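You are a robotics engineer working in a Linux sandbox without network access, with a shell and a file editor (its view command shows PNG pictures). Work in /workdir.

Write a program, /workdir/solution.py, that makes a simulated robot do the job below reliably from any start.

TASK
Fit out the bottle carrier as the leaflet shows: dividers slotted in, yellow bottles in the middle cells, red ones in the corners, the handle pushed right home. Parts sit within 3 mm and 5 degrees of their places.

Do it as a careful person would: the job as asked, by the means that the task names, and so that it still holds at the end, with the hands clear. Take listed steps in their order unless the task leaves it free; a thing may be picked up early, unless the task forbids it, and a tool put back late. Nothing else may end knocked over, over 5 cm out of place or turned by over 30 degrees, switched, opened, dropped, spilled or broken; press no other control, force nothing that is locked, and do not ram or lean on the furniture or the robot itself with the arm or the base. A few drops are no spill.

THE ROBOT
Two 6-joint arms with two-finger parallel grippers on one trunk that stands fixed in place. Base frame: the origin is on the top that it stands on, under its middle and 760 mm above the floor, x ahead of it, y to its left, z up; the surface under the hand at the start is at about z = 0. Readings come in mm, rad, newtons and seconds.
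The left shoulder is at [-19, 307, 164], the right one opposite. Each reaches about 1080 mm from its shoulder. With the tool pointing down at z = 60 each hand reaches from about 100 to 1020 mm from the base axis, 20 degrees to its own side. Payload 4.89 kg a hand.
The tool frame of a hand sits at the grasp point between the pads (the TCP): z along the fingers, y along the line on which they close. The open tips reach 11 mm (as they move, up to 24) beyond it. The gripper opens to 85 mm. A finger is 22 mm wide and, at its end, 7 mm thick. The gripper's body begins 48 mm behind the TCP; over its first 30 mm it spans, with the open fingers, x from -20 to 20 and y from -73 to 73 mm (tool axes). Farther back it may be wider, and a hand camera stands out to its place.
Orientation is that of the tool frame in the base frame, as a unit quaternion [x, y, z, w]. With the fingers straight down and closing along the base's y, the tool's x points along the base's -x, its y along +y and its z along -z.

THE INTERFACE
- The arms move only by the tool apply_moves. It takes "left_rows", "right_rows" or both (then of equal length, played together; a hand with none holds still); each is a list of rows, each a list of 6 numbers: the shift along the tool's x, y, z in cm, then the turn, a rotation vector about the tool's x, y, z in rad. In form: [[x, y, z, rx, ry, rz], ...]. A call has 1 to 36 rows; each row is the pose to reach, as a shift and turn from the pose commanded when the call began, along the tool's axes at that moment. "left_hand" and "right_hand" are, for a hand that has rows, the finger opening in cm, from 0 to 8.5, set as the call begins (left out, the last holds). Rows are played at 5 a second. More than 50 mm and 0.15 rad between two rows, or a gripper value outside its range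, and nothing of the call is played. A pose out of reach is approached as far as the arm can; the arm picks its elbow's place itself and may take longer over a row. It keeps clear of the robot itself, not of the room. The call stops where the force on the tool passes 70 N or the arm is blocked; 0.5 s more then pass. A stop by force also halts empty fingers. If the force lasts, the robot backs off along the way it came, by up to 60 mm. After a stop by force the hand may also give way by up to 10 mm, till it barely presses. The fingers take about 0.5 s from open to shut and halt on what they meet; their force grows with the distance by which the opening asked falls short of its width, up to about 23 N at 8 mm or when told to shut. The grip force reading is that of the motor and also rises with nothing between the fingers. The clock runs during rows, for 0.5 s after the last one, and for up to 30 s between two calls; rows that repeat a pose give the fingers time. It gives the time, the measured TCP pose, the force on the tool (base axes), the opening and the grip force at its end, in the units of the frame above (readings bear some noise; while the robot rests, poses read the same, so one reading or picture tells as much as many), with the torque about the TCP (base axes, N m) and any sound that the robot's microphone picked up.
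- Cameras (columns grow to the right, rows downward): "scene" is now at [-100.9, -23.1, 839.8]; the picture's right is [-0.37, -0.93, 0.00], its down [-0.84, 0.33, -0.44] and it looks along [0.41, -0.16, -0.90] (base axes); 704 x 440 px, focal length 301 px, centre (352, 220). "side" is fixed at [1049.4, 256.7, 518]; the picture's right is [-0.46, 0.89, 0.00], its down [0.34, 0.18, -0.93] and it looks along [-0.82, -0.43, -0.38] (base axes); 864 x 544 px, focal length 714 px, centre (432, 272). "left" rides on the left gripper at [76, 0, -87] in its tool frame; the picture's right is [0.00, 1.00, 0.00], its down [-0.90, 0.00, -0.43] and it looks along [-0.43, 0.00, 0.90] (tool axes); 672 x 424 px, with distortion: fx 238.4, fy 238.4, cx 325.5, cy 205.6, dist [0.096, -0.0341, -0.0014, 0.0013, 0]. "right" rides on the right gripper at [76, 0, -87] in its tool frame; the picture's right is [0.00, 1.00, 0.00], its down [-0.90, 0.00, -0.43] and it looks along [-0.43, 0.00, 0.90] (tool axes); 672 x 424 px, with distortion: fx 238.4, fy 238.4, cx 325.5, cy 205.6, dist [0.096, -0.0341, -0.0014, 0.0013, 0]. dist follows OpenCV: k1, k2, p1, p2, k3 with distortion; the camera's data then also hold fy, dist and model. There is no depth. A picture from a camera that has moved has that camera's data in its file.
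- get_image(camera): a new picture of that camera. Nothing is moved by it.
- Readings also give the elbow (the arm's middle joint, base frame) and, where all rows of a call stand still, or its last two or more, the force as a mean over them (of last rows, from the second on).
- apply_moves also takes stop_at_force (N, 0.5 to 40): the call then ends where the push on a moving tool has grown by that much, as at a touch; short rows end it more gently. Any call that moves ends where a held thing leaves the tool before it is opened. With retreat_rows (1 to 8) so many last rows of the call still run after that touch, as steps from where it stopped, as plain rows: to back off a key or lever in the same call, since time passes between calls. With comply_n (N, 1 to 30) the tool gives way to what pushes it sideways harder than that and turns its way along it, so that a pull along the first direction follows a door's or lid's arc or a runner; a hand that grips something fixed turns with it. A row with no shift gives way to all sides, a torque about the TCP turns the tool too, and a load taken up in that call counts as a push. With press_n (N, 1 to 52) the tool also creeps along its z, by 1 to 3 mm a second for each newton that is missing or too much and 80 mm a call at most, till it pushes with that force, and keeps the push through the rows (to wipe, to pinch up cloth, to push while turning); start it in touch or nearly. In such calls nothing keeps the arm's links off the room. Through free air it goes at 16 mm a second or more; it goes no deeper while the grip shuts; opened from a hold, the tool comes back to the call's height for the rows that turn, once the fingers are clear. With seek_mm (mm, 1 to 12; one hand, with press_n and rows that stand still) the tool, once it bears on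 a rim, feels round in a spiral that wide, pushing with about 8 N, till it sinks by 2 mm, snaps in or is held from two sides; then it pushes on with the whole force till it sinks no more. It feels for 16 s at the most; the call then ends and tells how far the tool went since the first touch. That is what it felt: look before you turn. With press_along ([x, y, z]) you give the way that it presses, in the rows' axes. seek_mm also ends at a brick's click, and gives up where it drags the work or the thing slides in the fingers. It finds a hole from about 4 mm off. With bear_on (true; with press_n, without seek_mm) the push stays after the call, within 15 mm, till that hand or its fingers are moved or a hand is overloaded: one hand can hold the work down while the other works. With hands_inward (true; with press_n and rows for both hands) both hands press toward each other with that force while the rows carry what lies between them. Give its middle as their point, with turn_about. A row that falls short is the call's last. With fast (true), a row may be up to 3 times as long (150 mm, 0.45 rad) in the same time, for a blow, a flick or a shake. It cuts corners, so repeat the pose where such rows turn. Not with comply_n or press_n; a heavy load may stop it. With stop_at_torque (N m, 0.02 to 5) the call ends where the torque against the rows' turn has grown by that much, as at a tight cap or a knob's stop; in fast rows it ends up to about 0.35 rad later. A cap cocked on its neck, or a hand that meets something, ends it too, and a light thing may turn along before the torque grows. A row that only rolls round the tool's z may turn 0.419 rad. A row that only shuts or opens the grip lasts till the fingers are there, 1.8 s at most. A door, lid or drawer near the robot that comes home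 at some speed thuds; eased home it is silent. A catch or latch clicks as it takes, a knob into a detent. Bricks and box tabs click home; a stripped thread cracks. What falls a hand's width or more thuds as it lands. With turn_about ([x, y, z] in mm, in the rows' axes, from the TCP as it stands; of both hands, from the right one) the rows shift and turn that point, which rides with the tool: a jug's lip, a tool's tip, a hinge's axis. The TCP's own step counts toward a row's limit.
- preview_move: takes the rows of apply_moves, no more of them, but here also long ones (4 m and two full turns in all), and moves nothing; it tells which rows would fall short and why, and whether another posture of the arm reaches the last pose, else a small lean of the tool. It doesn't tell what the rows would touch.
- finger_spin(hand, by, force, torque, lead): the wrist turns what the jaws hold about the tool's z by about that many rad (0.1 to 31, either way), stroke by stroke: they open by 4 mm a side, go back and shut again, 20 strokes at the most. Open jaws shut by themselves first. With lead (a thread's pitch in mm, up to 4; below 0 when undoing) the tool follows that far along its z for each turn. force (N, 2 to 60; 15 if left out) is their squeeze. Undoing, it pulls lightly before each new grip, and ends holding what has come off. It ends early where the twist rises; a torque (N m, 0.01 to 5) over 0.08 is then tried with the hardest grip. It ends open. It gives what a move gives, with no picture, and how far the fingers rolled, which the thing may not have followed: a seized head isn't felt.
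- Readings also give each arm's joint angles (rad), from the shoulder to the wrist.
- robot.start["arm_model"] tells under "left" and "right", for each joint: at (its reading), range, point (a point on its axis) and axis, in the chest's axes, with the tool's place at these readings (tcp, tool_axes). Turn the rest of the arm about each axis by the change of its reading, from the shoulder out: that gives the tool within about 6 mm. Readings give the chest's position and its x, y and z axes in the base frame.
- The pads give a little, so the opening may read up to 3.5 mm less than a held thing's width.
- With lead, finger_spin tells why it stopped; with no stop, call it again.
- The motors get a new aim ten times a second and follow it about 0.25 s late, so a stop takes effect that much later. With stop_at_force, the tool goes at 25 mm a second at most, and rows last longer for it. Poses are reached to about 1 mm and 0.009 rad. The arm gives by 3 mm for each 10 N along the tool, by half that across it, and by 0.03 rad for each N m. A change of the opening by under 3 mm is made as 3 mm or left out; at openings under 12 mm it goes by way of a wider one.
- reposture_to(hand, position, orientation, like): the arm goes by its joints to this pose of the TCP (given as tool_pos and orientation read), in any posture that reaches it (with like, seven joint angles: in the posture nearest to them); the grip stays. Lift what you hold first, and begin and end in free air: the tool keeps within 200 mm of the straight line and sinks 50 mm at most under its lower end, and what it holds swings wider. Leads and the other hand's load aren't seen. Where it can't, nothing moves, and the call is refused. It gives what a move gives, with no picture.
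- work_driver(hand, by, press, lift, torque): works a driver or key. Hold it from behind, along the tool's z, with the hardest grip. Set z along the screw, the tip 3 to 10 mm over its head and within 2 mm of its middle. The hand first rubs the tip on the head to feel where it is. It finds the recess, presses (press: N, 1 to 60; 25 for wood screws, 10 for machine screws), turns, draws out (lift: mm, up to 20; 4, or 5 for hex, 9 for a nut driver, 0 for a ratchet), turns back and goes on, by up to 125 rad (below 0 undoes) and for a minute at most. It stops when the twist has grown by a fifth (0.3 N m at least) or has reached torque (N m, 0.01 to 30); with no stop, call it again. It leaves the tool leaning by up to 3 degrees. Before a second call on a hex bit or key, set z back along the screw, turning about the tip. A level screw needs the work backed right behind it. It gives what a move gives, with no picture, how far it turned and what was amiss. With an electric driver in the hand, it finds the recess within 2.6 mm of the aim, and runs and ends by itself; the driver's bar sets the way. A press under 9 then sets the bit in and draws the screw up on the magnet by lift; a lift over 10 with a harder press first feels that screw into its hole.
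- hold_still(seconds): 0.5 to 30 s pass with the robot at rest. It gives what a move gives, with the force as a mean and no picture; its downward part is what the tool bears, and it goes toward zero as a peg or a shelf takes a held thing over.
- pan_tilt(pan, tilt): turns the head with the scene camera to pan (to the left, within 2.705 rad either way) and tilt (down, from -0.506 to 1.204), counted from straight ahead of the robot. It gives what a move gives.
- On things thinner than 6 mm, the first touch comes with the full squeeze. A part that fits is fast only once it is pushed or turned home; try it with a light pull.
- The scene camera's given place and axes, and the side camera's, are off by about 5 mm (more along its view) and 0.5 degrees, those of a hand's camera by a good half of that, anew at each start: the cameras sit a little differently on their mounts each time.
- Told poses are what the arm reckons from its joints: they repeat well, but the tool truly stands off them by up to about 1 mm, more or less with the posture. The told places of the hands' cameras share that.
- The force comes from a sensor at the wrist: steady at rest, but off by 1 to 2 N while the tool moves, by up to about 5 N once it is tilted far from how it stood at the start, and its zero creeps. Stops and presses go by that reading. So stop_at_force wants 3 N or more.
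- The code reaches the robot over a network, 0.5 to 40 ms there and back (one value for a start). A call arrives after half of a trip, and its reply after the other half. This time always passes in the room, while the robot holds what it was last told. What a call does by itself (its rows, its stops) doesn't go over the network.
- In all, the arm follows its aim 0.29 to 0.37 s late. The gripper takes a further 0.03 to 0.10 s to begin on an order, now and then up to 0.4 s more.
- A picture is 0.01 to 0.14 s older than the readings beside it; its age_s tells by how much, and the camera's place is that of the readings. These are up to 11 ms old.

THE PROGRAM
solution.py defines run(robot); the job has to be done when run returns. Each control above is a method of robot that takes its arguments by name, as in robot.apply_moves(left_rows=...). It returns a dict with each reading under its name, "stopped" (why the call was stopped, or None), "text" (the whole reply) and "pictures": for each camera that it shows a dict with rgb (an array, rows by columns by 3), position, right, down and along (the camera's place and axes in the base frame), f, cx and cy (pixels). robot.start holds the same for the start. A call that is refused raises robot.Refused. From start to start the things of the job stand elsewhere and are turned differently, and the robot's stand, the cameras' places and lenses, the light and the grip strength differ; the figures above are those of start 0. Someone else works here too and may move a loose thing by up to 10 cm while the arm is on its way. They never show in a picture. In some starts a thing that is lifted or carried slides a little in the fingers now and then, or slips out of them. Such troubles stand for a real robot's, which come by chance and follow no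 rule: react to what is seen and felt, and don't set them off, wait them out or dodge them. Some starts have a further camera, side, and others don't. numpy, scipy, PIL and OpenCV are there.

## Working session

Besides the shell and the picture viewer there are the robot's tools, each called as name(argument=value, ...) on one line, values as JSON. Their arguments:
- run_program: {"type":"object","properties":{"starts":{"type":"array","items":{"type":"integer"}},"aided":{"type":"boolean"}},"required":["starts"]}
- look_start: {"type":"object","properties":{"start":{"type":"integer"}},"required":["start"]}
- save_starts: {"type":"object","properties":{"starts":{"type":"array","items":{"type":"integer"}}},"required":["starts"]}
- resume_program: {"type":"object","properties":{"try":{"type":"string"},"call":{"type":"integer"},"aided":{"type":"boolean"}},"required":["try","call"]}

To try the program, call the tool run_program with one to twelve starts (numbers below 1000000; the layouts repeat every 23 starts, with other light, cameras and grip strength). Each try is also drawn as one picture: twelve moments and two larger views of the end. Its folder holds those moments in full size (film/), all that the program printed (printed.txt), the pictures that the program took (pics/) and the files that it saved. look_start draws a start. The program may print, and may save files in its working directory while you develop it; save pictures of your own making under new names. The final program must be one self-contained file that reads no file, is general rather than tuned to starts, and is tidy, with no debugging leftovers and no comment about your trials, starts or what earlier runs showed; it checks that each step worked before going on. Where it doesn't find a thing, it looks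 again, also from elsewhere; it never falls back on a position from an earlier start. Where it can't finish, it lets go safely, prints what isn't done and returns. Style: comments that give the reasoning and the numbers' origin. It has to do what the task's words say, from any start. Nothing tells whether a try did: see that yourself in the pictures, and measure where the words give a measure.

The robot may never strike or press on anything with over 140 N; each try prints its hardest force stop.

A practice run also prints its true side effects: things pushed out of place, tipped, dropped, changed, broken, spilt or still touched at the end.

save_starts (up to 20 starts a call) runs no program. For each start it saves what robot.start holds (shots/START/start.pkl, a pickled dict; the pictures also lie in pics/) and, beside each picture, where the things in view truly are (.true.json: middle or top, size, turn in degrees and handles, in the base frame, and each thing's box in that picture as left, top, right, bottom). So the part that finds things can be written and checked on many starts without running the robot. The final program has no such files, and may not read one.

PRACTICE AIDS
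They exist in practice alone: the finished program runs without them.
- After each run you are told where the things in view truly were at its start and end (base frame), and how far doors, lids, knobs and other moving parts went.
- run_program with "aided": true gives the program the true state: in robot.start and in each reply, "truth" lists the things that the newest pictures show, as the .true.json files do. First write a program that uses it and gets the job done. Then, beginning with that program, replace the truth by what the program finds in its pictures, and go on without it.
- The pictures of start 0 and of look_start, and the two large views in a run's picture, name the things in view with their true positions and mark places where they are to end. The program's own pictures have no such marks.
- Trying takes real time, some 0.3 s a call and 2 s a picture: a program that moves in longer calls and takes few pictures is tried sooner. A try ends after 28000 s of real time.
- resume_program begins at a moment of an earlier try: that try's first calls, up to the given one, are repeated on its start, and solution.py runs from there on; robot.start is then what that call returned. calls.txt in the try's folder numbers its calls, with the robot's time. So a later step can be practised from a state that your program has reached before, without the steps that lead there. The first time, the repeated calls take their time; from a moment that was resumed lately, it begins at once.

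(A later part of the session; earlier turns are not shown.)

```bash
cd /workdir; cat src/e_vision.py; cat dev/t_far.py
```

```text
# ------------------------------------------------------------------ pictures


def nudge(step):
    """The pose of a small step: a shift in mm and a turn in degrees about x, y and z."""
    return pose(step[:3], rotation(np.radians(step[3:])))


CLEAR_EDGE = 0.04       # a change of 4 % a pixel is about three times what wood grain and noise give
BEARINGS = 12


def edge_votes(rgb):
    """For each of twelve bearings, how clearly (0 to 1) an edge runs that way at each pixel."""
    gx, gy = cv2.Sobel(rgb, -1, 1, 0, scale=1 / 8), cv2.Sobel(rgb, -1, 0, 1, scale=1 / 8)
    xx, xy, yy = (gx * gx).sum(2), (gx * gy).sum(2), (gy * gy).sum(2)
    # Relative to the local brightness, so that shade matters little; 40 keeps the grain of dark places down.
    power = (xx + yy) / (np.linalg.norm(cv2.blur(rgb, (7, 7)), axis=2) + 40) ** 2
    clear, doubled = power / (power + (2 * CLEAR_EDGE) ** 2), np.arctan2(-2 * xy, yy - xx)
    return np.array([clear * np.exp(6 * (np.cos(doubled - np.float32(2 * np.pi * k / BEARINGS)) - 1)) for k in range(BEARINGS)])


def soften(votes, blur):
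    """Blurred, so that a coarse search does not step over an edge, and less their surroundings, so that clutter earns nothing."""
    return np.array([cv2.GaussianBlur(layer, (0, 0), blur) - cv2.blur(layer, (21, 21)) for layer in votes])


def bearing_index(directions):
    return np.rint(np.arctan2(directions[..., 1], directions[..., 0]) * BEARINGS / np.pi).astype(int) % BEARINGS


class View:
    """One picture, with the camera's pose and the balls of the robot that may stand in its way."""

    def __init__(self, picture, correction, blockers):
        self.rgb = cv2.GaussianBlur(picture["rgb"].astype(np.float32), (0, 0), 0.6)
        axes = Rotation.from_matrix(np.array([picture["right"], picture["down"], picture["along"]]).T).as_matrix()
        self.told = pose(picture["position"], axes)
        self.pose = self.told @ correction
        self.focal = np.array([picture["f"], picture.get("fy", picture["f"])])
        self.centre = np.array([picture["cx"], picture["cy"]])
        self.distortion = picture.get("dist", np.zeros(5))
        self.blockers = blockers

    @cached_property
    def votes(self):
        """Edge votes for a coarse and for a fine search, as bytes to spare memory."""
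        votes = edge_votes(self.rgb)
        return [np.rint(127 * soften(votes, blur)).astype(np.int8) for blur in (2.0, 0.7)]

    def pixels(self, points, camera=None):
        camera = self.pose if camera is None else camera
        local = (points - camera[:3, 3]) @ camera[:3, :3]
        x, y = (local[..., k] / np.maximum(local[..., 2], 1e-3) for k in (0, 1))
        k1, k2, p1, p2, k3 = self.distortion
        r2 = np.minimum(x * x + y * y, 2.6)     # beyond the picture's corners the polynomial would fold back
        stretch = 1 + r2 * (k1 + r2 * (k2 + r2 * k3))
        x, y = np.clip(x, -9, 9), np.clip(y, -9, 9)
        bent = np.stack([x * stretch + 2 * p1 * x * y + p2 * (r2 + 2 * x * x), y * stretch + p1 * (r2 + 2 * y * y) + 2 * p2 * x * y], -1)
        return bent * self.focal + self.centre

    def framed(self, pixels, margin=3):
        return np.all((pixels > margin) & (pixels < np.array(self.rgb.shape[1::-1]) - 1 - margin), axis=-1)

    def sees(self, points, things):
        """Which points are in the picture and hidden neither by the robot nor by one of the things."""
        seen = self.framed(self.pixels(points))
        eye = self.pose[:3, 3]
        rays, balls = points[seen] - eye, self.blockers[:, :3] - eye
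        reach = np.linalg.norm(rays, axis=1)[:, None]
        along = rays @ balls.T / reach
        blocked = (along > 0) & (along < reach) & ((balls ** 2).sum(1) - along ** 2 < self.blockers[:, 3] ** 2)
        seen[seen] = ~blocked.any(1)
        for thing in things:
            back = inverse(thing.pose)
            for solid in OPAQUE[thing.kind]:
                # Shrunk a little, so that a body does not hide its own edges.
                seen[seen] = ~solid.hides(place(back, eye), place(back, points[seen]), -0.3)
        return seen

    def sample(self, pixels, image=None):
        image = self.rgb if image is None else image
        flat = pixels.reshape(len(pixels), -1, 2).astype(np.float32)
        return cv2.remap(image, flat, None, cv2.INTER_LINEAR, borderMode=cv2.BORDER_REPLICATE).reshape(*pixels.shape[:-1], *image.shape[2:])


# ------------------------------------------------------------------ outlines


def strokes(lines, spacing):
    """Points along straight lines, short of their ends, and the lines' directions there."""
    points, directions = [], []
    for a, b in np.array(lines, float):
        count = max(1, int(np.linalg.norm(b - a) / spacing))
        points.append(a + np.outer((np.arange(count) + 0.5) / count, b - a))
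        directions.append(np.tile(unit(b - a), (count, 1)))
    return np.vstack(points), np.vstack(directions)


def chain(corners):
    return list(zip(corners, corners[1:]))


def carrier_outline():
    # The boards' edges are bevelled, so the inner ones show 0.9 and 0.4 mm outside the inner faces.
    end_inner, half_inner = END_INNER + 0.9, HALF_INNER + 0.4
    lines = []
    for s in (-1, 1):
        lines += [((-END_INNER, s * v, WALL_TOP), (END_INNER, s * v, WALL_TOP)) for v in (half_inner, HALF_OUTER)]
        lines += chain([(-END_OUTER, s * HALF_OUTER, 0), (END_OUTER, s * HALF_OUTER, 0)])
        lines += chain([(s * END_OUTER, -HALF_OUTER, 0), (s * END_OUTER, HALF_OUTER, 0)])
        for u, shape in ((end_inner, END_SHAPE[1:4]), (END_OUTER, END_SHAPE[:4])):
            lines.append(((s * u, -14, END_TOP), (s * u, 14, END_TOP)))
            for t in (-1, 1):
                lines += chain([(s * u, t * v, z) for v, z in shape])
    return strokes(lines, 4.0)


def sheet_outline(kind, eye):
    height = SHEET_SIZE[kind][1]
    slot = (height - SLOT_DEPTH, height - CHAMFER) if kind == "long" else (CHAMFER, SLOT_DEPTH)
    along, across = [], []
    for leaf in leaves(kind):
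        along += [(leaf[0], leaf[1]), (leaf[4], leaf[5])]
        for foot, brow in ((leaf[3], leaf[4]), (leaf[6], leaf[5])):     # the two chamfers at the leaf's top
            at_slot = abs(foot[0]) < 50
            along.append([(foot[0], z) for z in (slot if at_slot else (CHAMFER, height - CHAMFER))])
            beyond = np.sign(foot[0] - brow[0]) * (eye[0] - foot[0])
            if at_slot and kind == "short":     # the web above its slot leaves a dark groove beside each leaf
                across += [brow, (foot[0], height)]
            elif beyond < height - eye[2]:      # the chamfer faces away from the eye
                across.append(brow)
            else:
                across += [foot, brow] if at_slot and beyond > 0 else [foot]
    # Seen edge-on from above, as in the hand, only the short edges across its top tell where a divider is along its
    # length and how it is pitched. The long ones are then thinned out, or their slight bias would outvote these.
    edge_on = abs(eye[1]) < 8 and eye[2] > height + 30
    lengthwise = strokes([[(x, s * SHEET / 2, z) for x, z in line] for line in along for s in (-1, 1)], 25 if edge_on else 4)
    crosswise = strokes([((x, -1.8, z), (x, 1.8, z)) for x, z in across], 0.6 if edge_on else 1.2)
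    return np.vstack([lengthwise[0], crosswise[0]]), np.vstack([lengthwise[1], crosswise[1]])


def turned_outline(shape, eye):
    """The silhouette of a turned shape with flat ends, and the whole rim of an end that faces the eye."""
    out, bearing = np.hypot(*eye[:2]), np.arctan2(eye[1], eye[0])
    rings = np.array([(0, shape[0][1]), *shape, (0, shape[-1][1])], float)
    rise = np.diff(rings, axis=0)
    # A point of a band faces the eye where swing * cos(its angle from the eye's bearing) + level > 0.
    swing, level = rise[:, 1] * out, -rise[:, 1] * rings[:-1, 0] - rise[:, 0] * (eye[2] - rings[:-1, 1])
    lines = []
    for k, (radius, z) in enumerate(shape):
        angles = np.linspace(-np.pi, np.pi, int(2 * radius) + 1)
        facing = np.cos((angles[1:] + angles[:-1]) / 2)[:, None] * swing[k:k + 2] + level[k:k + 2] > 0
        arcs = chain([(radius * np.cos(bearing + a), radius * np.sin(bearing + a), z) for a in angles])
        lines += [arc for arc, (below, above) in zip(arcs, facing) if below != above or (above and k in (0, len(shape) - 1))]
        if k and abs(level[k]) < swing[k]:
            for a in bearing + np.arccos(-level[k] / swing[k]) * np.array([-1, 1]):
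                lines.append([(r * np.cos(a), r * np.sin(a), height) for r, height in shape[k - 1:k + 1]])
    return lines


CARRIER_OUTLINE = carrier_outline()


def outline(thing, eye):
    """Points on the edges that a thing may show to an eye (in its own frame), and the edges' directions."""
    if thing.kind == "carrier":
        return CARRIER_OUTLINE
    if thing.kind in SHEET_SIZE:
        return sheet_outline(thing.kind, eye)
    shapes = (BARE_FILLING, CAP) if thing.kind == "bottle" and thing.pose[2, 2] < 0.5 else TURNED[thing.kind]
    return strokes([line for shape in shapes for line in turned_outline(shape, eye)], 4.0)


class Edges:
    """The edges of a thing as one view should show them."""

    def __init__(self, view, thing, others):
        points, directions = outline(thing, place(inverse(thing.pose), view.pose[:3, 3]))
        world = place(thing.pose, points)
        at = view.pixels(world)
        run = view.pixels(place(thing.pose, points + directions)) - at
        # An edge that points at the camera has no direction in the picture.
        keep = np.linalg.norm(run, axis=1) * np.linalg.norm(world - view.pose[:3, 3], axis=1) > 0.25 * view.focal[0]
        keep[keep] = view.sees(world[keep], [thing, *others])
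        self.view, self.points, self.at, self.along = view, points[keep], at[keep], unit(run[keep])
        self.across = self.along[:, ::-1] * (1, -1)

    def shifts(self, where, camera=None):
        """How far each edge point moves across its edge when thing and camera are at these poses."""
        return ((self.view.pixels(place(where, self.points), camera) - self.at) * self.across).sum(1)

    def votes(self, poses, fine):
        """For each of many poses of the thing, the sum of the picture's votes along its edges."""
        table = self.view.votes[fine]
        pixels = self.view.pixels(self.points @ poses[:, :3, :3].transpose(0, 2, 1) + poses[:, None, :3, 3])
        columns, rows = np.moveaxis(np.rint(pixels).astype(int), -1, 0)
        return table[bearing_index(self.along), np.clip(rows, 0, table.shape[1] - 1), np.clip(columns, 0, table.shape[2] - 1)].sum(1)

    def nearest(self, spread):
        """For each point the offset of the clearest edge within about spread pixels, and that edge's weight from 0 to 1."""
        if not len(self.at):
            return np.zeros((2, 0))
        steps = np.arange(-5.5, 5.6, 0.5)
        grid = (self.at[:, None, None] + steps[:, None, None] * self.across[:, None, None]
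                + np.array([-1.5, 0, 1.5])[:, None] * self.along[:, None, None])
        colours = self.view.sample(grid).mean(2)
        sharp = np.linalg.norm(colours[:, 2:] - colours[:, :-2], axis=2) / (np.linalg.norm(colours, axis=2).mean(1, keepdims=True) + 40)
        before, peak, after, offsets = sharp[:, :-2], sharp[:, 1:-1], sharp[:, 2:], steps[2:-2]
        weight = np.where((peak > before) & (peak >= after), peak ** 2 / (peak ** 2 + CLEAR_EDGE ** 2), 0)
        best = (weight * np.exp(-0.5 * (offsets / spread) ** 2)).argmax(1)
        a, b, c, w = (values[np.arange(len(best)), best] for values in (before, peak, after, weight))
        return offsets[best] + 0.25 * (a - c) / np.minimum(a - 2 * b + c, -1e-9) * (w > 0), w


def slopes(function, count):
    """The derivatives of a function of so many numbers, at zero."""
    zero = function(np.zeros(count))
    return np.array([(function(0.05 * step) - zero) / 0.05 for step in np.eye(count)]).T


def robust_step(slope, offsets, weights, prior, scale):
    """The least-squares step that explains the offsets, with outliers set aside. prior = (value so far, spread)."""
    step = np.zeros(slope.shape[1])
    for narrow in (3, 2, 1.4, 1, 1):
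        w = weights / (1 + ((offsets - slope @ step) / (narrow * scale)) ** 2) ** 2
        normal = slope.T @ (w[:, None] * slope) + np.diag(prior[1] ** -2.0)
        step = np.linalg.solve(normal, slope.T @ (w * offsets) - prior[0] / prior[1] ** 2)
    return step, normal


class Fit:
    """A thing's pose after fitting its outline to pictures. Of the count outline points in view, the share support lies on edges."""

    def __init__(self, views, thing, others, ranges, pivot=None, search=True):
        """ranges: how far the thing may be off along and about each axis of the pivot frame (its own if None)."""
        self.views, self.thing, self.others = views, thing, [other for other in others if other is not thing]
        self.free, self.pivot = np.flatnonzero(ranges), thing.pose if pivot is None else pivot
        ranges = np.array(ranges, float)[self.free]
        # In pixels. A bottle shows the edge of its glass against a light ground, and that of its filling against a dark one.
        on_edge = 1.2 if thing.kind == "bottle" else 0.8
        self.pose, self.support, self.count, self.numbers = thing.pose, 0.0, 0, np.zeros(len(ranges))
        for spread in [None] * search + [2.5, 1.5, 1.2]:
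            edges = [Edges(view, Thing(thing.kind, self.pose), self.others) for view in views]
            slope = slopes(lambda step: np.concatenate([e.shifts(self.moved(self.numbers + step)[0]) for e in edges]), len(ranges))
            self.count = len(slope)
            if self.count < 12:
                self.support = 0.0
                return
            if spread is None:
                step = self.search(edges, slope, ranges)
            else:
                offsets, weights = np.hstack([e.nearest(spread) for e in edges])
                step, normal = robust_step(slope, offsets, weights, (self.numbers, ranges / 3), 0.8)
                self.support = float(np.mean(weights * (np.abs(offsets - slope @ step) < on_edge)))
            self.numbers = self.numbers + step
            self.pose = self.moved(self.numbers)[0]
        self.spread = np.sqrt(np.diag(np.linalg.inv(normal)))

    def moved(self, numbers):
        """The thing's pose for each row of numbers."""
        steps = np.zeros((len(np.atleast_2d(numbers)), 6))
        steps[:, self.free] = numbers
        poses = np.tile(np.eye(4), (len(steps), 1, 1))
        poses[:, :3, :3], poses[:, :3, 3] = Rotation.from_rotvec(steps[:, 3:], degrees=True).as_matrix(), steps[:, :3]
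        return self.pivot @ poses @ (inverse(self.pivot) @ self.thing.pose)

    def search(self, edges, slope, ranges):
        """Of all steps within the ranges, the one that lays most of the outline on edges. Coarse to fine."""
        pixel = 1 / np.maximum(np.percentile(np.abs(slope), 90, axis=0), 1e-3)     # what shifts the outline by a pixel
        centres, extent = np.zeros((1, len(ranges))), ranges
        for fine, stride in enumerate((2.5, 1.0)):
            counts = np.maximum(2 * extent / (stride * pixel), 1)
            while counts.prod() * len(centres) > 4000:
                counts = np.maximum(0.9 * counts, 1)
            counts = np.rint(counts).astype(int) | 1
            axes = [(np.arange(n) - n // 2) * 2 * r / n for n, r in zip(counts, extent)]
            steps = (centres[:, None] + np.stack(np.meshgrid(*axes), -1).reshape(-1, len(ranges))).reshape(-1, len(ranges))
            poses = self.moved(steps)
            centres = steps[np.argsort(-sum(e.votes(poses, fine) for e in edges))[:10]]
            extent = np.minimum(extent, 1.5 * extent / counts)
        return centres[0]


def calibrate(views, carrier, others):
    """The correction of a camera's told mount, and the carrier's pose, from views of the carrier from several sides."""
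    # Each view is first fitted by itself, as the mount's error puts the carrier elsewhere in each.
    edges, others = [], [other for other in others if other is not carrier]
    for view in views:
        fit = Fit([view], carrier, others, (15, 15, 0, 0, 0, 5))
        fit = Fit([view], Thing("carrier", fit.pose), others, (9, 9, 16, 0, 0, 1.5))
        fit = Fit([view], Thing("carrier", fit.pose), others, (4, 4, 7, 0.8, 0.8, 1.5), search=False)
        if fit.support > 0.5:
            edges.append(Edges(view, Thing("carrier", fit.pose), others))
    if len(edges) < 2:
        return None
    # A mount is off by about 3 mm, more along the view, and 0.3 degrees; the tool stands off its told place by up to 1 mm.
    spreads = np.r_[3, 3, 6, 0.4, 0.4, 0.4, 20, 20, 5, [0.25] * 3 * len(edges)]
    numbers = np.zeros(len(spreads))

    def shifts(n):
        where = carrier.pose @ nudge([n[6], n[7], 0, 0, 0, n[8]])
        return np.concatenate([e.shifts(where, pose(off) @ e.view.told @ nudge(n[:6])) for e, off in zip(edges, n[9:].reshape(-1, 3))])

    offsets, weights = np.hstack([e.nearest(1.2) for e in edges])
    for scale in (8, 1.5, 0.7):
        slope = slopes(lambda step: shifts(numbers + step), len(numbers))
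        numbers += robust_step(slope, offsets - shifts(numbers), weights / 4, (numbers, spreads), scale)[0]
    return nudge(numbers[:6]), carrier.pose @ nudge([numbers[6], numbers[7], 0, 0, 0, numbers[8]])
from lib import *
import re,json,time
FAR=[shift(x,0,z)@turn(Y,a) for x in range(-24,25,12) for z in (0,16,32) for a in (-15,0,15)]
def both(v,part,things,tool):
    pads=tool@shift(0,0,8); oth=[t for t in things if t is not part]
    best=likelier(Fit([v],part,oth,SLIDES[0],pads,search=False),Fit([v],part,oth,SLIDES[1],pads),.05)
    old=likelier(best,Fit([v],part,oth,(15,.8,28,.5,22,.4),pads),.08)
    fits=[Fit([v],Thing(part.kind,pads@T@inverse(pads)@part.pose),oth,SLIDES[1],pads) for T in FAR]
    far=max(fits,key=lambda f:f.support*f.count)
    return best,old,likelier(best,far,.08),far,pads
def show(name,part,res,truth):
    out=[]
    for q in res[:4]:
        d=inverse(res[4])@q.pose@inverse(part.pose)@res[4]
        ts=[t for t in truth or [] if t['name']==NAMES[part.kind]]
        e=min((np.linalg.norm(middle(Thing(part.kind,q.pose))-t['centre']) for t in ts),default=-1)
        out.append(f"s{q.support:.2f} n{q.count} d({d[0,3]:.0f},{d[2,3]:.0f},{np.degrees(rotation_vector(d))[1]:.0f}) e{e:.1f}")
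    print(name,part.kind,' | '.join(out),flush=True)
for f in sorted(glob.glob('/workdir/runs/03[5-9]_*/log.txt')+glob.glob('/workdir/runs/04*/log.txt')):
    cur=[];pic=None;todo=[]
    for l in list(open(f))+['PIC x']:
        if l.startswith('PIC'):
            if len(cur)>=2 and cur[0][0]!='bottle' and max(c[1] for c in cur[:2])<.63: todo.append(pic)
            cur=[]; pic=l.split()[1]
        m=re.match(r'\s+fit (\w+) s([\d.]+) n(\d+) \[(.*?)\].*measure_load',l)
        if m: cur.append((m[1],float(m[2])))
    run=f.split('/')[3]
    for pic in todo:
        v=lview(run,int(pic[:3])); h=next(iter(v.p['load']))
        if any(t.kind not in SOLIDS for t in v.things): continue
        show(run+' '+pic[:3],v.held,both(v,v.held,v.things,toolof(v.p,h)),v.p['truth'])
ref=lview('047_start229',14); P=ref.p
tool0=toolof(P,'left'); cam_in_tool=inverse(tool0)@ref.told; i,G=P['load']['left']
for k in (47,49,52,54,57,59,62):
    f=glob.glob(f'/workdir/runs/046_start229/pics/{k:03d}_left.png')[0]; j=json.load(open(f[:-3]+'json'))
    p=dict(j,rgb=cv2.imread(f)[:,:,::-1].copy())
    v=View(p,P['mount'],np.zeros((0,4))); tool=v.told@inverse(cam_in_tool)
    b=place_balls(tool,gripper_balls(6.1)); v.blockers=b[np.linalg.norm(b[:,:3]-v.told[:3,3],axis=1)>b[:,3]+30]
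    part=Thing('long',tool@inverse(G)); show(f'229 {k}',part,both(v,part,[t for t in ref.things if t is not ref.held],tool),None)
```

```bash
cd /workdir; cat src/h_ways.py; cat src/f_finding.py | sed -n 1,60p
```

```text
# ------------------------------------------------------------------ how each part is held and where it goes

CLEAR = END_TOP + 18            # whatever is this high passes over the carrier, the tallest of the things
HOME = END_OUTER - ROD_LENGTH   # where the handle's tip is when its knob meets the end board
# With its tip here the handle's middle of mass, 135 mm back, is in the outer half of the first hole. If it tips
# at all, its tip goes up, away from the bottles' caps.
BALANCED = -31.0
LEVEL = inverse(ON_SIDE)
TIGHT, AMPLE = 2.0, 12.0        # the least clearance accepted, and one beyond which more is no better


def threaded(u):
    """The handle in the line of the two holes, with its tip at u."""
    return shift(u, 0, HOLE_HEIGHT) @ ON_SIDE


# The leaflet's steps, with each part's place in the carrier's frame. Parts come in from its +y side, so far cells go first.
STEPS = [("long", None, shift(0, 0, FLOOR)),
         *(("short", None, shift(u, 0, FLOOR) @ turn(Z, 90)) for u in (CELL / 2, -CELL / 2)),
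         *(("bottle", "yellow", shift(0, v, FLOOR)) for v in (-CELL / 2, CELL / 2)),
         *(("bottle", "red", shift(u, v, FLOOR)) for u in (CELL, -CELL) for v in (-CELL / 2, CELL / 2)),
         ("handle", None, threaded(HOME))]


def across_side(z, lean, back):
    """Grips on a lying turned part at z along its axis, with the TCP short of the axis by back, and the camera on either side."""
    return [LEVEL @ hand_down((z, 0, 0), 0, lean) @ turn(Z, flip) @ shift(0, 0, -back) for flip in (0, 180)]


def across_face(z, width, depth):
    """Grips on either face of a lying divider, on a width centred at z. One corner of each finger tip dips in by depth."""
    return [shift(0, 0, z) @ turn(X, side) @ hand_down((0, 0, SHEET / 2 - depth), 0, lean) @ shift(11, 0, -tip_reach(width))
            for lean in (45, 37, 30) for side in (90, -90)]


def on_face(kind, opening):
    """Tool poses with both finger tips on the middle of a lying divider's face."""
    faces = [shift(0, 0, SHEET_SIZE[kind][1] / 2) @ turn(X, side) for side in (90, -90)]
    return [face @ hand_down((0, 0, SHEET / 2 + tip_reach(opening)), yaw) for yaw in range(0, 360, 45) for face in faces]


def by_corner(kind):
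    """Grips on a divider's top corner; first those with the camera uppermost while it stands on its other end."""
    length, height = SHEET_SIZE[kind]
    return [hand_down((length / 2 - 8, 0, height - 8), 0, lean) @ turn(Z, flip) for flip in (180, 0) for lean in (45, 57, 68)]


# grips: poses of the tool in the part's frame, the best first. spins: turns about its z after which the part is the same.
# The fingers' opening on the way to it, what they read while they hold it (the pads give), and their opening to leave it.
# feel: how far beyond the grip the fingers creep on until they touch, where its depth is too fine for a camera.
Hold = namedtuple("Hold", "grips spins opening width release feel", defaults=[0])
HOLDS = {
    # A divider is held by its top, about 30 mm deep so that a slide does not lose it, and leaning so that the camera
    # sees both of its ends. The short one is held off its middle, where the finger tips would meet the long one.
    "long": Hold([hand_down((x, 0, 64), 0, lean) for x, lean in ((0, 12), (0, 15), (10, 5))], (0, 180), 35, 6, 16),
    "short": Hold([hand_down((x, 0, z), 0, lean) for x, z, lean in ((32, 86, 25), (35, 84, 30))], (0, 180), 35, 6, 16),
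    "bottle": Hold([hand_down((0, 0, 163), 0, lean) for lean in (0, 10, -10, 20, -20, 30)], range(-180, 180, 15), 52, 27, 46),
    # By its body, near its middle of mass, and leaning towards the cap: once it is upright the hand still points down a little.
    "fallen bottle": Hold([grip for z, lean in ((45, 30), (60, 30), (60, 38), (75, 25)) for grip in across_side(z, lean, 8)],
                          (0, 12, -12, 22, -22), 68, 54, 80),
    # A fallen divider is taken by its edges, set on its end, and from there by its faces onto its foot. The short one
    # is wider than the jaws open, but a finger's corner fits 3.5 mm deep into its slot.
    "fallen long": Hold(across_face(37.5, 75, 4.5), (0, 180), 85, 75, 81, feel=4),
    "fallen short": Hold(across_face(65, 54, 3.5), (0, 180), 60, 54, 60, feel=4),
    **{"upended " + kind: Hold(by_corner(kind), (0, 180), 35, 6, 30) for kind in SHEET_SIZE},
    **{"pressed " + kind: Hold(on_face(kind, 45), (0,), 45, None, 45, feel=4) for kind in SHEET_SIZE},
    # Far enough back that the fingers are still outside the carrier when the handle is balanced in the first hole.
    "handle": Hold([grip for lean in (10, 0, -10, 18) for back in (13, 17) for grip in across_side(160, lean, back)],
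                   (0, 8, -8, 16, -16, 26, -26), 36, 15.5, 40),
    # Far enough from the tip that the fingers are clear of the second end board when the handle is home.
    "threaded handle": Hold([grip for lean, back in ((0, 12), (10, 12), (-10, 12), (0, 17)) for grip in across_side(48, lean, back)],
                            (0, 15, -15), 32, 15.5, 32),
}


def ways_in(kind, seat, height=0):
    """Ways into a seat, as the part's poses in the carrier's frame. The last but one is just inside the opening.

    They begin 20 mm beside the carrier, on the side away from the robot, and at least at this height."""
    if kind == "handle":
        # First alongside the carrier, since from before the hole the hand's camera sees neither hole nor carrier.
        before = threaded(END_OUTER + 15)
        approach = [raised(T, max(height, HOLE_HEIGHT)) for T in (shift(0, 120) @ threaded(-60), shift(0, 50) @ before, before)]
        ways = [distinct([*approach, before, threaded(END_INNER - 10), threaded(BALANCED)])]
    elif kind == "threaded handle":
        ways = [[*map(threaded, (-END_INNER + 15, -END_INNER - 10, HOME))]]
    else:
        # The long divider has only 0.5 mm to spare at each end, so it passes between the tall ends turned a little.
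        # A corner bottle keeps 4 mm further from them till it is over its cell.
        asides = {"long": [turn(Z, 20), turn(Z, -20)], "short": [np.eye(4), turn(Z, 12), turn(Z, -12)],
                  "bottle": [shift(-4 * np.sign(seat[0, 3]))]}[kind]
        low, inside = (113, 65) if kind == "bottle" else (93, 70)   # low is 13 mm over the short dividers, or 11 over the walls
        ways = []
        for aside in asides:
            above = raised(seat @ aside, max(height, low))
            beside = shift(0, HALF_OUTER + 20 - (place_balls(above, PART_BALLS[kind]) @ (0, 1, 0, -1)).min())
            ways.append(distinct([beside @ above, above, raised(above, low), raised(seat, low), raised(seat, inside), seat]))
    return [[T @ turn(Z, spin) for T in way] for way in ways for spin in HOLDS[kind].spins]


def open_ways(kind, seat, frame, others):
    """The ways into a seat that the part itself has room to begin: low ones, or else those over what stands before it."""
    for height in (0, CLEAR):
        ways = [way for way in ways_in(kind, seat, height)
                if clearance(np.vstack([place_balls(frame @ T, PART_BALLS[kind]) for T in straight(*way[:2], 9)]), others) > TIGHT]
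        if ways:
            break
    return ways


def lifted(kind, T, above=CLIP_TOP + 26, least=30):
    """A part's pose straight over T, by at least so much, at which all of it is above a height.

    The usual height clears the clips even if the part slides 25 mm down in the fingers."""
    return shift(0, 0, max(above - lowest(place_balls(T, PART_BALLS[kind])), least)) @ T


def ways_down(kind, spots, others):
    """Ways to stand a part on any of these spots that is free, in the base frame."""
    ends = [pose(spot) @ turn(Z, spin) for spot in spots for spin in range(0, 360, 20)]
    return [[lifted(kind, end), end] for end in ends if clearance(place_balls(end, PART_BALLS[kind]), others) > 15]


def ways_onto_end(kind, carrier, tilt=8):
    """Ways to stand a divider on its end. Left free it would topple from a tilt of 2 degrees, so it leans on the carrier."""
    length, height = SHEET_SIZE[kind]
    leaning = shift(0, HALF_OUTER + 1 + WALL_TOP * np.tan(np.radians(tilt))) @ turn(X, tilt) @ shift(0, SHEET / 2)
    ends = [raised(carrier, 0) @ shift(u) @ leaning @ turn(Z, spin) @ shift(height / 2, 0, length / 2) @ turn(Y, -90)
            for u in (-70, -45, 45, 70) for spin in (0, 180)]
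    return [[lifted(kind, end), end] for end in ends]


def over(T, least=0):
    """The tool's pose straight above T, and at least so much, at which the finger tips clear everything."""
    return raised(T, max(T[2, 3] + least, CLEAR + 30))


def poised(T, distance=55):
    """The tool's pose so far up from a grip, square to the line on which the fingers close.

    Coming from there, even a rolled hand keeps the part midway between its fingers."""
    return pose(distance * unit(Z - T[2, 1] * T[:3, 1])) @ T


def descent(T):
    """The way down to a grip."""
    return [over(poised(T), 15), poised(T), T]


Plan = namedtuple("Plan", "hand hold way")      # hold: the tool's pose in the part's frame


def merit(body, hand, path, opening, part, grip=None):
    """The room along a path of tool poses, to a part or with the part in a grip; below TIGHT it won't do.

    Some is taken off for a hand that is rolled sideways, and for an elbow within 39 degrees of straight: a part that
    slides in the fingers may call for 40 mm more reach."""
    arm = body.arms[hand]
    if not arm.reaches(path, spare=1) or any(close(path[-1], T, (12, 8)) for T in body.shunned):
        return -np.inf
    stretch = max(0.78, *(np.cos(arm.joints(T)[2]) for T in path)) - 0.78
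    poses = [T for A, B in zip(path, path[1:]) for T in straight(A, B, int(gap(A, B)[0] / 30) + 2)]
    ground = np.clip(lowest(place_balls(part.pose, PART_BALLS[part.kind])), 0, BOARD_TOP)    # the table or a board
    load = None if grip is None else (part, grip)
    room = body.room(hand, poses[::-1], opening, load, but=[part], ground=ground, need=TIGHT, fitting=True)
    return min(room, AMPLE) - 6 * abs(path[-1][2, 1]) - 50 * stretch if room >= TIGHT else -np.inf


def choose(body, hands, part, hold, frame, ways, carried=True):
    """The roomiest plan to take a part and bring it along one of the ways (given in frame), with its score."""
    best, most = None, -np.inf
    for second, hand in enumerate(hands):
        arm = body.arms[hand]
        for rank, grip in enumerate(hold.grips):
            handicap = 2 * second + 0.4 * rank      # in mm of room, for a hand and a grip that are not the first choice
            if most >= AMPLE - 1.5 - handicap:
                break
            takes = [turn(Z, spin) @ grip for spin in hold.spins]
            takes = [(merit(body, hand, descent(part.pose @ take), hold.opening, part), take) for take in takes]
            takes = [(room, take, arm.joints(part.pose @ take)[5]) for room, take in takes if room > -np.inf]
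            puts = [(merit(body, hand, [frame @ T @ grip for T in way], hold.release + 4, part, grip), way) for way in ways if takes]
            puts = [(room, way, arm.joints(frame @ way[0] @ grip)[5]) for room, way in puts if room > -np.inf]
            # Each radian that the wrist has to roll counts as a little less room, and more so with a load.
            pairs = [(min(room, later) - handicap - 0.2 * abs(roll) - 0.5 * abs(roll - then), take, way)
                     for room, take, roll in takes for later, way, then in puts]
            for score, take, way in sorted(pairs, key=lambda pair: -pair[0])[:6]:
                ends = lifted(part.kind, part.pose) @ take, frame @ way[0] @ grip
                if score > most and (not carried or body.route(hand, *ends, hold.width, (part, take), body.parked[OTHER[hand]])):
                    # The way is made to fit the part's own frame, whichever spin it is taken at.
                    best, most = Plan(hand, take, [T @ grip @ inverse(take) for T in way]), score
    return most, best
# ------------------------------------------------------------------ finding things on the table

GRID = 2.0
REACH_X, REACH_Y = np.arange(70, 560, GRID), np.arange(-690, 500, GRID)     # the table, as far as both arms work on it
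ON_SIDE = turn(Y, 90)       # lays a turned part down, its z along x


def tints(rgb):
    """How far (0 to 1) each colour is that of the light wood, of a bottle's cap or filling, or of the green knob."""
    r, g, b = np.moveaxis(rgb, -1, 0)
    warmth, hue = (r - b) / (r + 10), (g - b) / np.maximum(r - b, 1)     # hue: 0 for red, 0.55 for the wood, 0.7 for yellow

    def above(value, limit, width):
        return np.clip((value - limit) / width + 0.5, 0, 1)

    warm = above(warmth, 0.25, 0.15)
    return {"wood": warm * above(hue, 0.38, 0.15) * above(0.8, hue, 0.1),
            "red": warm * above(0.25, hue, 0.15),
            "yellow": warm * above(hue, 0.5, 0.15) * above(0.9, hue, 0.1),
            "green": above((g - np.maximum(r, b)) / (g + 10), 0.12, 0.15)}


def shows_colour(view, part, where):
    """Whether a picture has the colour of a bottle's cap or the handle's knob where it would be at this pose."""
    heights, colour, least = ((160, 164), part.colour, 0.85) if part.kind == "bottle" else ((230, 234, 238), "green", 0.5)
    pixels = view.pixels(place(where, [(x, y, z) for x in (-6, 6) for y in (-6, 6) for z in heights]))
    return np.mean(view.framed(pixels) * tints(view.sample(pixels))[colour]) > least


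def strip(start, end, half, y=0.0):
    return chain([(start, y - half), (end, y - half), (end, y + half), (start, y + half), (start, y - half)])


class Pattern:
    """What a resting thing shows from above, in a level plane at some height over its origin: edges, and coloured spots."""

    def __init__(self, kind, height, lines, spots, colours, repeat, attitude=np.eye(4)):
        self.kind, self.height, self.spots, self.colours, self.attitude = kind, height, np.array(spots, float), colours, attitude
        self.points, self.directions = strokes(lines, 8.0)
        self.yaws = np.arange(0, repeat, 3.0)       # after repeat degrees it looks the same


def sheet_pattern(kind):
    length, height = SHEET_SIZE[kind]
    ends = [((x, -SHEET / 2), (x, SHEET / 2)) for x in (-length / 2, length / 2)]
    return Pattern(kind, height, strip(-length / 2, length / 2, SHEET / 2) + 2 * ends,
                   [(x * length, 0) for x in (-0.45, -0.3, -0.1, 0.1, 0.3, 0.45)], ["wood"], 180)


def fallen_sheet_pattern(kind):
    """Only the slots tell its foot from its top, so they count three times."""
    length, height = SHEET_SIZE[kind]
    slot = (height - SLOT_DEPTH, height) if kind == "long" else (0, SLOT_DEPTH)
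    slots = [[(x + s * SLOT_WIDTH / 2, z) for z in slot] for x in SLOTS[kind] for s in (-1, 1)]
    return Pattern(kind, SHEET / 2, strip(-length / 2, length / 2, height / 2, height / 2) + 3 * slots,
                   [(x * length, z * height) for x in (-0.42, -0.1, 0.1, 0.42) for z in (0.1, 0.5, 0.9)], ["wood"], 360, turn(X, -90))


def handle_pattern(slope):
    """Its knob is higher than its tip by the slope, as it is on a flat top."""
```

```bash
cd /workdir; cat src/d_motion.py; cat dev/fakerun.py
```

```text
# ------------------------------------------------------------------ moving

# A parked hand is high up and points ahead, which keeps its whole arm out of the other one's way.
PARK = {hand: hand_down((400, 286 * SIDE[hand], 730), 0, -60) for hand in HANDS}
ARM_GAP = 55.0          # the controller halts when the model's balls of the two arms are 36 mm apart
SELF_GAP = 25.0         # between hand or load and their own arm, whose shoulder stands up to 10 mm beyond its balls
LINK_GAP = 15.0         # forearm and wrist keep this much more from things than the hand, as no sensor tells their touch
HEIGHTS = (300, 350, 410, 480, 560)     # of the tool, for ways over things


class Stuck(Exception):
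    """The job cannot go on from here."""


def raised(T, z):
    return pose((T[0, 3], T[1, 3], z), T[:3, :3])


def between(A, B, share):
    turned = rotation(share * rotation_vector(A[:3, :3].T @ B[:3, :3]))
    return pose(A[:3, 3] + share * (B[:3, 3] - A[:3, 3]), A[:3, :3] @ turned)


def straight(A, B, count):
    return [between(A, B, share) for share in np.linspace(0, 1, count)]


def distinct(poses):
    return [poses[0], *(B for A, B in zip(poses, poses[1:]) if max(gap(A, B)) > 0.01)]


def level_swing(arm, A, B):
    """A straight way from A to B (a function of the share covered) that turns about the vertical, so that a load stays
    upright. It turns whichever way the wrist's range allows. None if neither does."""
    least = (heading(B[:3, 1]) - heading(A[:3, 1]) + 180) % 360 - 180
    for yaw in (least, least - np.copysign(360, least)):
        def at(share):
            axes = (turn(Z, share * yaw) @ between(A, turn(Z, -yaw) @ B, share))[:3, :3]
            return pose(A[:3, 3] + share * (B - A)[:3, 3], axes)

        joints = [arm.joints(at(share)) for share in np.linspace(0, 1, 25)]
        if all(q is not None for q in joints) and np.abs(np.diff(joints, axis=0)).max() < 1:
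            return at
    return None


def glide(arm, A, B, step=45.0, twist=7.5, loaded=False):
    """Poses from A to B, at most step mm and twist degrees apart, that start and end gently. None if out of reach.

    A short way is straight. A long one with an empty hand is even in the joints, which keeps it within their ranges."""
    qa, qb = arm.joints(A), arm.joints(B, spare=0.7)
    if qa is None or qb is None:
        return None
    if gap(A, B)[1] < 35 and np.linalg.norm((B - A)[:2, 3]) < 180 and abs(qb[5] - qa[5]) < 2:
        at, shares = partial(between, A, B), np.linspace(0, 1, 2)
    else:
        at, shares = level_swing(arm, A, B) if loaded else lambda share: arm.tool(qa + share * (qb - qa)), np.linspace(0, 1, 25)
    if at is None:
        return None
    coarse = [at(share) for share in shares]
    effort = np.cumsum([0] + [np.max(np.divide(gap(P, Q), (step, twist))) + 1e-6 for P, Q in zip(coarse, coarse[1:])])
    count = int(np.ceil(effort[-1])) + 2
    speed = np.minimum(3, np.minimum(np.arange(count) + 1, count - np.arange(count)))
    return [at(share) for share in np.interp(np.cumsum(speed) / speed.sum() * effort[-1], effort, shares)]


def empty_ways(start, goal):
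    """Ways for an empty hand, the lowest first. Near its own foot an arm has little room, so some bend outwards."""
    ways = [[start, goal]]
    for z in (max(start[2, 3], goal[2, 3]), *HEIGHTS):
        up, over = raised(start, max(z, start[2, 3])), raised(goal, max(z, goal[2, 3]))
        outside = hand_down((420, (start[1, 3] + goal[1, 3]) / 2, max(up[2, 3], over[2, 3])))
        ways += [[start, up, over, goal], [start, up, outside, over, goal]]
    return ways


def loaded_ways(start, goal, balls, things):
    """Ways for a hand with a part (its balls in the tool's frame): low, and over the free table before the carrier
    rather than over other things, so that a part that slips does no harm and can be taken again."""

    def exposure(way):
        """The way's length, with each mm counted up to 21 times where the part is over a thing or within 20 mm of it."""
        total = 0
        for A, B in zip(way, way[1:]):
            shadows = np.linspace(place(A, balls[:, :3]), place(B, balls[:, :3]), 16) * (1, 1, 0) + 30 * Z
            distances = [solid.distance(place(inverse(thing.pose), shadows)) for thing in things for solid in SOLIDS[thing.kind]]
            room = (np.min(distances, axis=0) - balls[:, 3]).min(1)
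            total += np.linalg.norm((B - A)[:2, 3]) * np.mean(1 + np.clip(20 - room, 0, 20))
        return total

    # Beyond x = 430 the hand would come too near to the far side of the table.
    lanes = [[start, pose((x, start[1, 3] + aside, 0), start[:3, :3]), pose((x, goal[1, 3], 0), goal[:3, :3]), goal]
             for x in (min(goal[0, 3], 430), 400, 430) for aside in range(-120, 121, 30)]
    lanes = sorted([[start, goal], *lanes], key=exposure)[:3] + [[start, goal]]
    return [[start, *(raised(T, z) for T in lane), goal]
            for lane in lanes for z in sorted((start[2, 3], goal[2, 3], *HEIGHTS)) if z >= start[2, 3]]


class Body:
    """The two arms. Long moves are checked against the things that are known before they are played."""

    def __init__(self, robot):
        self.robot, self.now = robot, robot.start
        self.arms = {hand: Arm(hand, self.now["arm_model"][hand], np.array(self.now["chest position"])) for hand in HANDS}
        self.aim = {hand: self.tool(hand) for hand in HANDS}    # the commanded pose, from which rows count
        self.things = []                                        # all that has been located
        self.shunned = []                                       # tool poses short of which the fingers met something
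        self.load = {hand: None for hand in HANDS}              # (thing, the tool's pose in the thing's frame)
        self.parked = {hand: np.vstack([*arm.links(arm.joints(PARK[hand])), place_balls(PARK[hand], gripper_balls(85))])
                       for hand, arm in self.arms.items()}

    def tool(self, hand):
        return pose(self.now[hand + "_tool_pos"], Rotation.from_quat(self.now[hand + "_orientation"]).as_matrix())

    def width(self, hand):
        return self.now[hand + "_width"]

    def joints(self, hand):
        return np.delete(self.now[hand + "_joint angles"], 2)   # the third entry is a dummy

    def balls(self, hand):
        """The whole arm as it stands."""
        return np.vstack([*self.arms[hand].links(self.joints(hand)), place_balls(self.tool(hand), gripper_balls(self.width(hand)))])

    def room(self, hand, poses, opening, load=None, but=(), ground=0.0, need=-np.inf, other=None, fitting=False):
        """The least clearance of the arm, its hand and its load over these tool poses; gives up below need.

        The other arm counts as parked, unless its balls are given. A load that is being fitted has only the robot to avoid."""
        things = [thing for thing in self.things if thing not in but and not (load and thing is load[0])]
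        other = self.parked[OTHER[hand]] if other is None else other
        own = bare = gripper_balls(opening)
        if load:
            own = np.vstack([own, place_balls(inverse(load[1]), PART_BALLS[load[0].kind])])
        least = 40.0
        for T in poses:
            q = self.arms[hand].joints(T)
            if q is None:
                return -np.inf
            inner, outer = self.arms[hand].links(q)
            front = np.vstack([outer, place_balls(T, own)])
            exposed = front[:len(outer) + len(bare)] if fitting else front
            least = clearance(outer, things, least + LINK_GAP) - LINK_GAP
            least = min(clearance(np.vstack([inner, exposed]), things, least), lowest(exposed) - ground + 1,
                        ball_gap(inner, front[len(outer):]) - SELF_GAP, ball_gap(other, np.vstack([inner, front])) - ARM_GAP)
            if least < need:
                break
        return least

    def play(self, hand, poses, opening=None, touch=None):
        """One call. Returns None if the hand got there, else "touched", "lost" or "short"."""
        back = inverse(self.aim[hand])
        call = {hand + "_rows": [[*map(float, (back @ T)[:3, 3] / 10), *map(float, rotation_vector(back @ T))] for T in poses]}
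        if opening is not None:
            call[hand + "_hand"] = float(opening) / 10
        if touch:
            call["stop_at_force"] = touch
        self.now = self.robot.apply_moves(**call)
        stopped, off = self.now["stopped"], gap(self.tool(hand), poses[-1])
        if stopped or off[0] > 8 or off[1] > 3:
            self.aim[hand] = self.tool(hand)
            return "short" if not stopped else "lost" if "left the tool" in stopped else "touched"
        # Rows count from the controller's own aim, which is not told; leaning on the reading keeps ours from drifting.
        self.aim[hand] = between(poses[-1], self.tool(hand), 0.3)
        return None

    def follow(self, hand, legs, opening=None, touch=None):
        """Play lists of poses, as many to a call as fit. The last row is repeated, as the arm lags by a third of a second."""
        calls = [[]]
        for leg in legs:
            for piece in np.array_split(np.array(leg), len(leg) // 36 + 1):
                if len(calls[-1]) + len(piece) > 35:
                    calls.append([])
                calls[-1] += list(piece)
        for poses in calls:
            trouble = self.play(hand, poses + poses[-1:], opening, touch)
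            if trouble:
                return trouble
        return None

    def legs(self, hand, start, goals, load, step=45.0, twist=7.5):
        legs = [glide(self.arms[hand], A, B, step, twist, bool(load)) for A, B in zip([start, *goals], goals)]
        return None if any(leg is None for leg in legs) else legs

    def go(self, hand, *goals, step=45.0, twist=7.5, opening=None, touch=None):
        """Straight from pose to pose, unchecked: for short moves whose room was checked when they were chosen."""
        legs = self.legs(hand, self.aim[hand], goals, self.load[hand], step, twist)
        return "short" if legs is None else self.follow(hand, legs, opening, touch)

    def grip(self, hand, opening):
        """Four rows and the half second after them cover the fingers' travel and their latest start."""
        return self.play(hand, [self.aim[hand]] * 4, opening)

    def route(self, hand, start, goal, opening, load, other):
        """Legs of the first way to the goal that keeps 15 mm clear (or as much as its ends do), else of the clearest."""
        room = partial(self.room, hand, opening=opening, load=load, ground=CLIP_TOP, other=other)
        wanted = min(15.0, room([start, goal]) - 1)
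        if load:
            balls = place_balls(inverse(load[1]), PART_BALLS[load[0].kind][::4])
            ways = loaded_ways(start, goal, balls, [thing for thing in self.things if thing is not load[0]])
        else:
            ways = empty_ways(start, goal)
        best, most = None, min(5.0, wanted - 2)
        for way in ways:
            legs = self.legs(hand, start, distinct(way)[1:] or [goal], load, 30 if load else 45)
            least = -np.inf if legs is None else room(sum(legs, []), need=most)
            if least > most:
                best, most = legs, least
                if least >= wanted:
                    break
        return best

    def travel(self, hand, goal, opening=None, touch=None):
        """Go to the goal round everything that is known, after sending the other arm away. Returns as play does."""
        if goal is not PARK[hand]:
            self.park(OTHER[hand])
        legs = self.route(hand, self.aim[hand], goal, max(self.width(hand), opening or 0), self.load[hand], self.balls(OTHER[hand]))
        return "short" if legs is None else self.follow(hand, legs, opening, touch)

    def usual(self, hand):
        """Whether the arm is in the posture that Arm reckons with. It may start with its shoulder or its wrist flipped."""
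        q = self.arms[hand].joints(self.tool(hand))
        return q is not None and np.abs(q - self.joints(hand)).max() < 0.2

    def park(self, hand):
        arrived = self.usual(hand) and (gap(self.tool(hand), PARK[hand])[0] < 20 or not self.travel(hand, PARK[hand]))
        if not arrived and not any(self.reposture(hand, pieces) for pieces in (7, 5, 3, 1)):
            raise Stuck(f"the {hand} arm could not get out of the way")

    def reposture(self, hand, pieces):
        """Park an arm by turning its joints evenly, which lifts all of it away from the table.

        In one piece the tool would swing wider than the controller allows."""
        arm = self.arms[hand]
        for q in np.linspace(self.joints(hand), arm.joints(PARK[hand]), pieces + 1)[1:]:
            T = arm.tool(q)
            try:
                self.now = self.robot.reposture_to(hand=hand, position=T[:3, 3].tolist(), like=np.insert(q, 2, 0).tolist(),
                                                   orientation=Rotation.from_matrix(T[:3, :3]).as_quat().tolist())
            except self.robot.Refused:
                return False
            self.aim[hand] = self.tool(hand)
        return self.usual(hand)
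import sys,time,io,contextlib,numpy as np
sys.path.insert(0,'/workdir/dev')
import lib,types,truth,pickle
from lib import *
class Fake:
    class Refused(Exception): pass
    def __init__(s,n):
        s.start=pickle.load(open(f'/workdir/shots/{n}/start.pkl','rb')); s.now=dict(s.start); s.now['text']=''; s.now['stopped']=None
        s.b=Body(s); s.T={h:s.b.tool(h) for h in HANDS}; s.t=0; s.calls=0; s.n=n; s.w=10
    def set(s,h,T,q=None):
        s.T[h]=T; q=s.b.arms[h].joints(T) if q is None else q; assert q is not None
        s.now=dict(s.now); s.now[h+'_tool_pos']=T[:3,3].round(1).tolist(); s.now[h+'_orientation']=Rotation.from_matrix(T[:3,:3]).as_quat().tolist(); s.now[h+'_joint angles']=np.insert(q,2,0).tolist(); s.now['t']=round(s.t,1)
    def apply_moves(s,**a):
        h='left' if 'left_rows' in a else 'right'; rows=a[h+'_rows']; assert 1<=len(rows)<=36
        P=np.eye(4); s.calls+=1
        for r in rows:
            Q=pose(np.array(r[:3])*10,rotation(r[3:])); d,g=gap(P,Q); assert d<=50 and g<=8.59,(d,g); P=Q
            s.t+=max(.2,d/25 if 'stop_at_force' in a else 0)
        s.t+=.5; s.set(h,s.T[h]@P)
        if h+'_hand' in a: assert 0<=a[h+'_hand']<=8.5; s.now[h+'_width']=a[h+'_hand']*10 or s.w
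        return s.now
    def reposture_to(s,hand,position,orientation,like): s.set(hand,pose(position,Rotation.from_quat(orientation).as_matrix()),np.delete(like,2)); return s.now
    def pan_tilt(s,**a): return s.now
LOG=[]
def survey(self,first=False):
    r=self.body.robot
    if not first: raise Stuck('resurvey')
    T=truth.things(r.n); th=true_things(T)
    for t in th:
        if t.kind=='bottle' and t.t['tilt']>45: t.pose=pose(t.t['centre'])@turn(Z,{6:-72,15:49}[r.n%23])@shift(-82.5)@ON_SIDE
    if not any(t.kind=='carrier' for t in th): th.append(Thing('carrier',pose((225,{228:-117,278:-67,328:-17}[[int(t['centre'][1]) for t in T if 'carafe' in t['name']][0]],0))@turn(Z,-90)))
    self.look_down(); self.things+=th; self.carrier=[t for t in th if t.kind=='carrier'][0]; self.move_carrier(self.carrier.pose)
    for hand in('right','left'):
        a=len(self.look_from(hand,[hand_down(self.carrier.pose[:3,3]+290*Z,SIDE[hand]*yaw,10) for yaw in (0,90,-90)])),len(self.look_from(hand,self.lookouts(hand,False)))
        if a!=(3,2): LOG.append(('views',hand,a))
def look(self,camera):
    for hand,load in self.body.load.items():
        if load: load[0].pose=self.body.tool(hand)@inverse(load[1])
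Scene.survey=survey; Scene.look=look; Scene.follow=lambda *a,**k:True
class F:
    def __init__(s,views,thing,*a,**k): s.thing=thing; s.pose=thing.pose; s.support=1 if thing.kind!='handle' or len(a)<3 or abs(thing.pose[1,3]-(a[2][1,3]+101-BALANCED))<3 else .9; s.count=199
lib.Fit=F; lib.shows_colour=lambda *a:True
_shut=Job.shut
def shut(self,part,plan,hold): self.body.robot.w=hold.width; _shut(self,part,plan,hold)
Job.shut=shut
_press=Job.press
def press(self,*a): r=_press(self,*a); return r if r is None else 0
Job.press=press
_move=Job.move
def move(self,hand,*p,**k):
    if k.get('step')==2: assert self.body.legs(hand,self.body.aim[hand],[T@self.body.load[hand][1] for T in p],1,2); return 'touched'
    return _move(self,hand,*p,**k)
Job.move=move
_go=Body.go
def go(self,hand,*g,**k):
    if k.get('step')==3: return 'touched'
    return _go(self,hand,*g,**k)
Body.go=go
_lf=Scene.look_from
def lf(self,hand,poses):
    r=_lf(self,hand,poses)
    if len(r)!=len(poses): LOG.append(f'LOOK{len(r)}/{len(poses)}')
    return r
Scene.look_from=lf
_ch=lib.choose
def ch(body,hands,part,*a,**k):
    r=_ch(body,hands,part,*a,**k); LOG.append(f"{part.kind[0]}{r[1].hand[0].upper() if r[1] else ''}{r[0]:.0f}"+(f"/{angle_between((part.pose@r[1].hold)[:3,2],-Z):.0f}" if r[1] else '')); return r
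lib.choose=ch
if __name__=='__main__':
  for n in map(int,sys.argv[1:]):
    f=Fake(n); t=time.time(); o=io.StringIO(); LOG.clear()
    with contextlib.redirect_stdout(o): run(f)
    print(n,'t',round(f.t),'calls',f.calls,'cpu',round(time.time()-t),*LOG,o.getvalue().replace('\n',' | '),flush=True)
```

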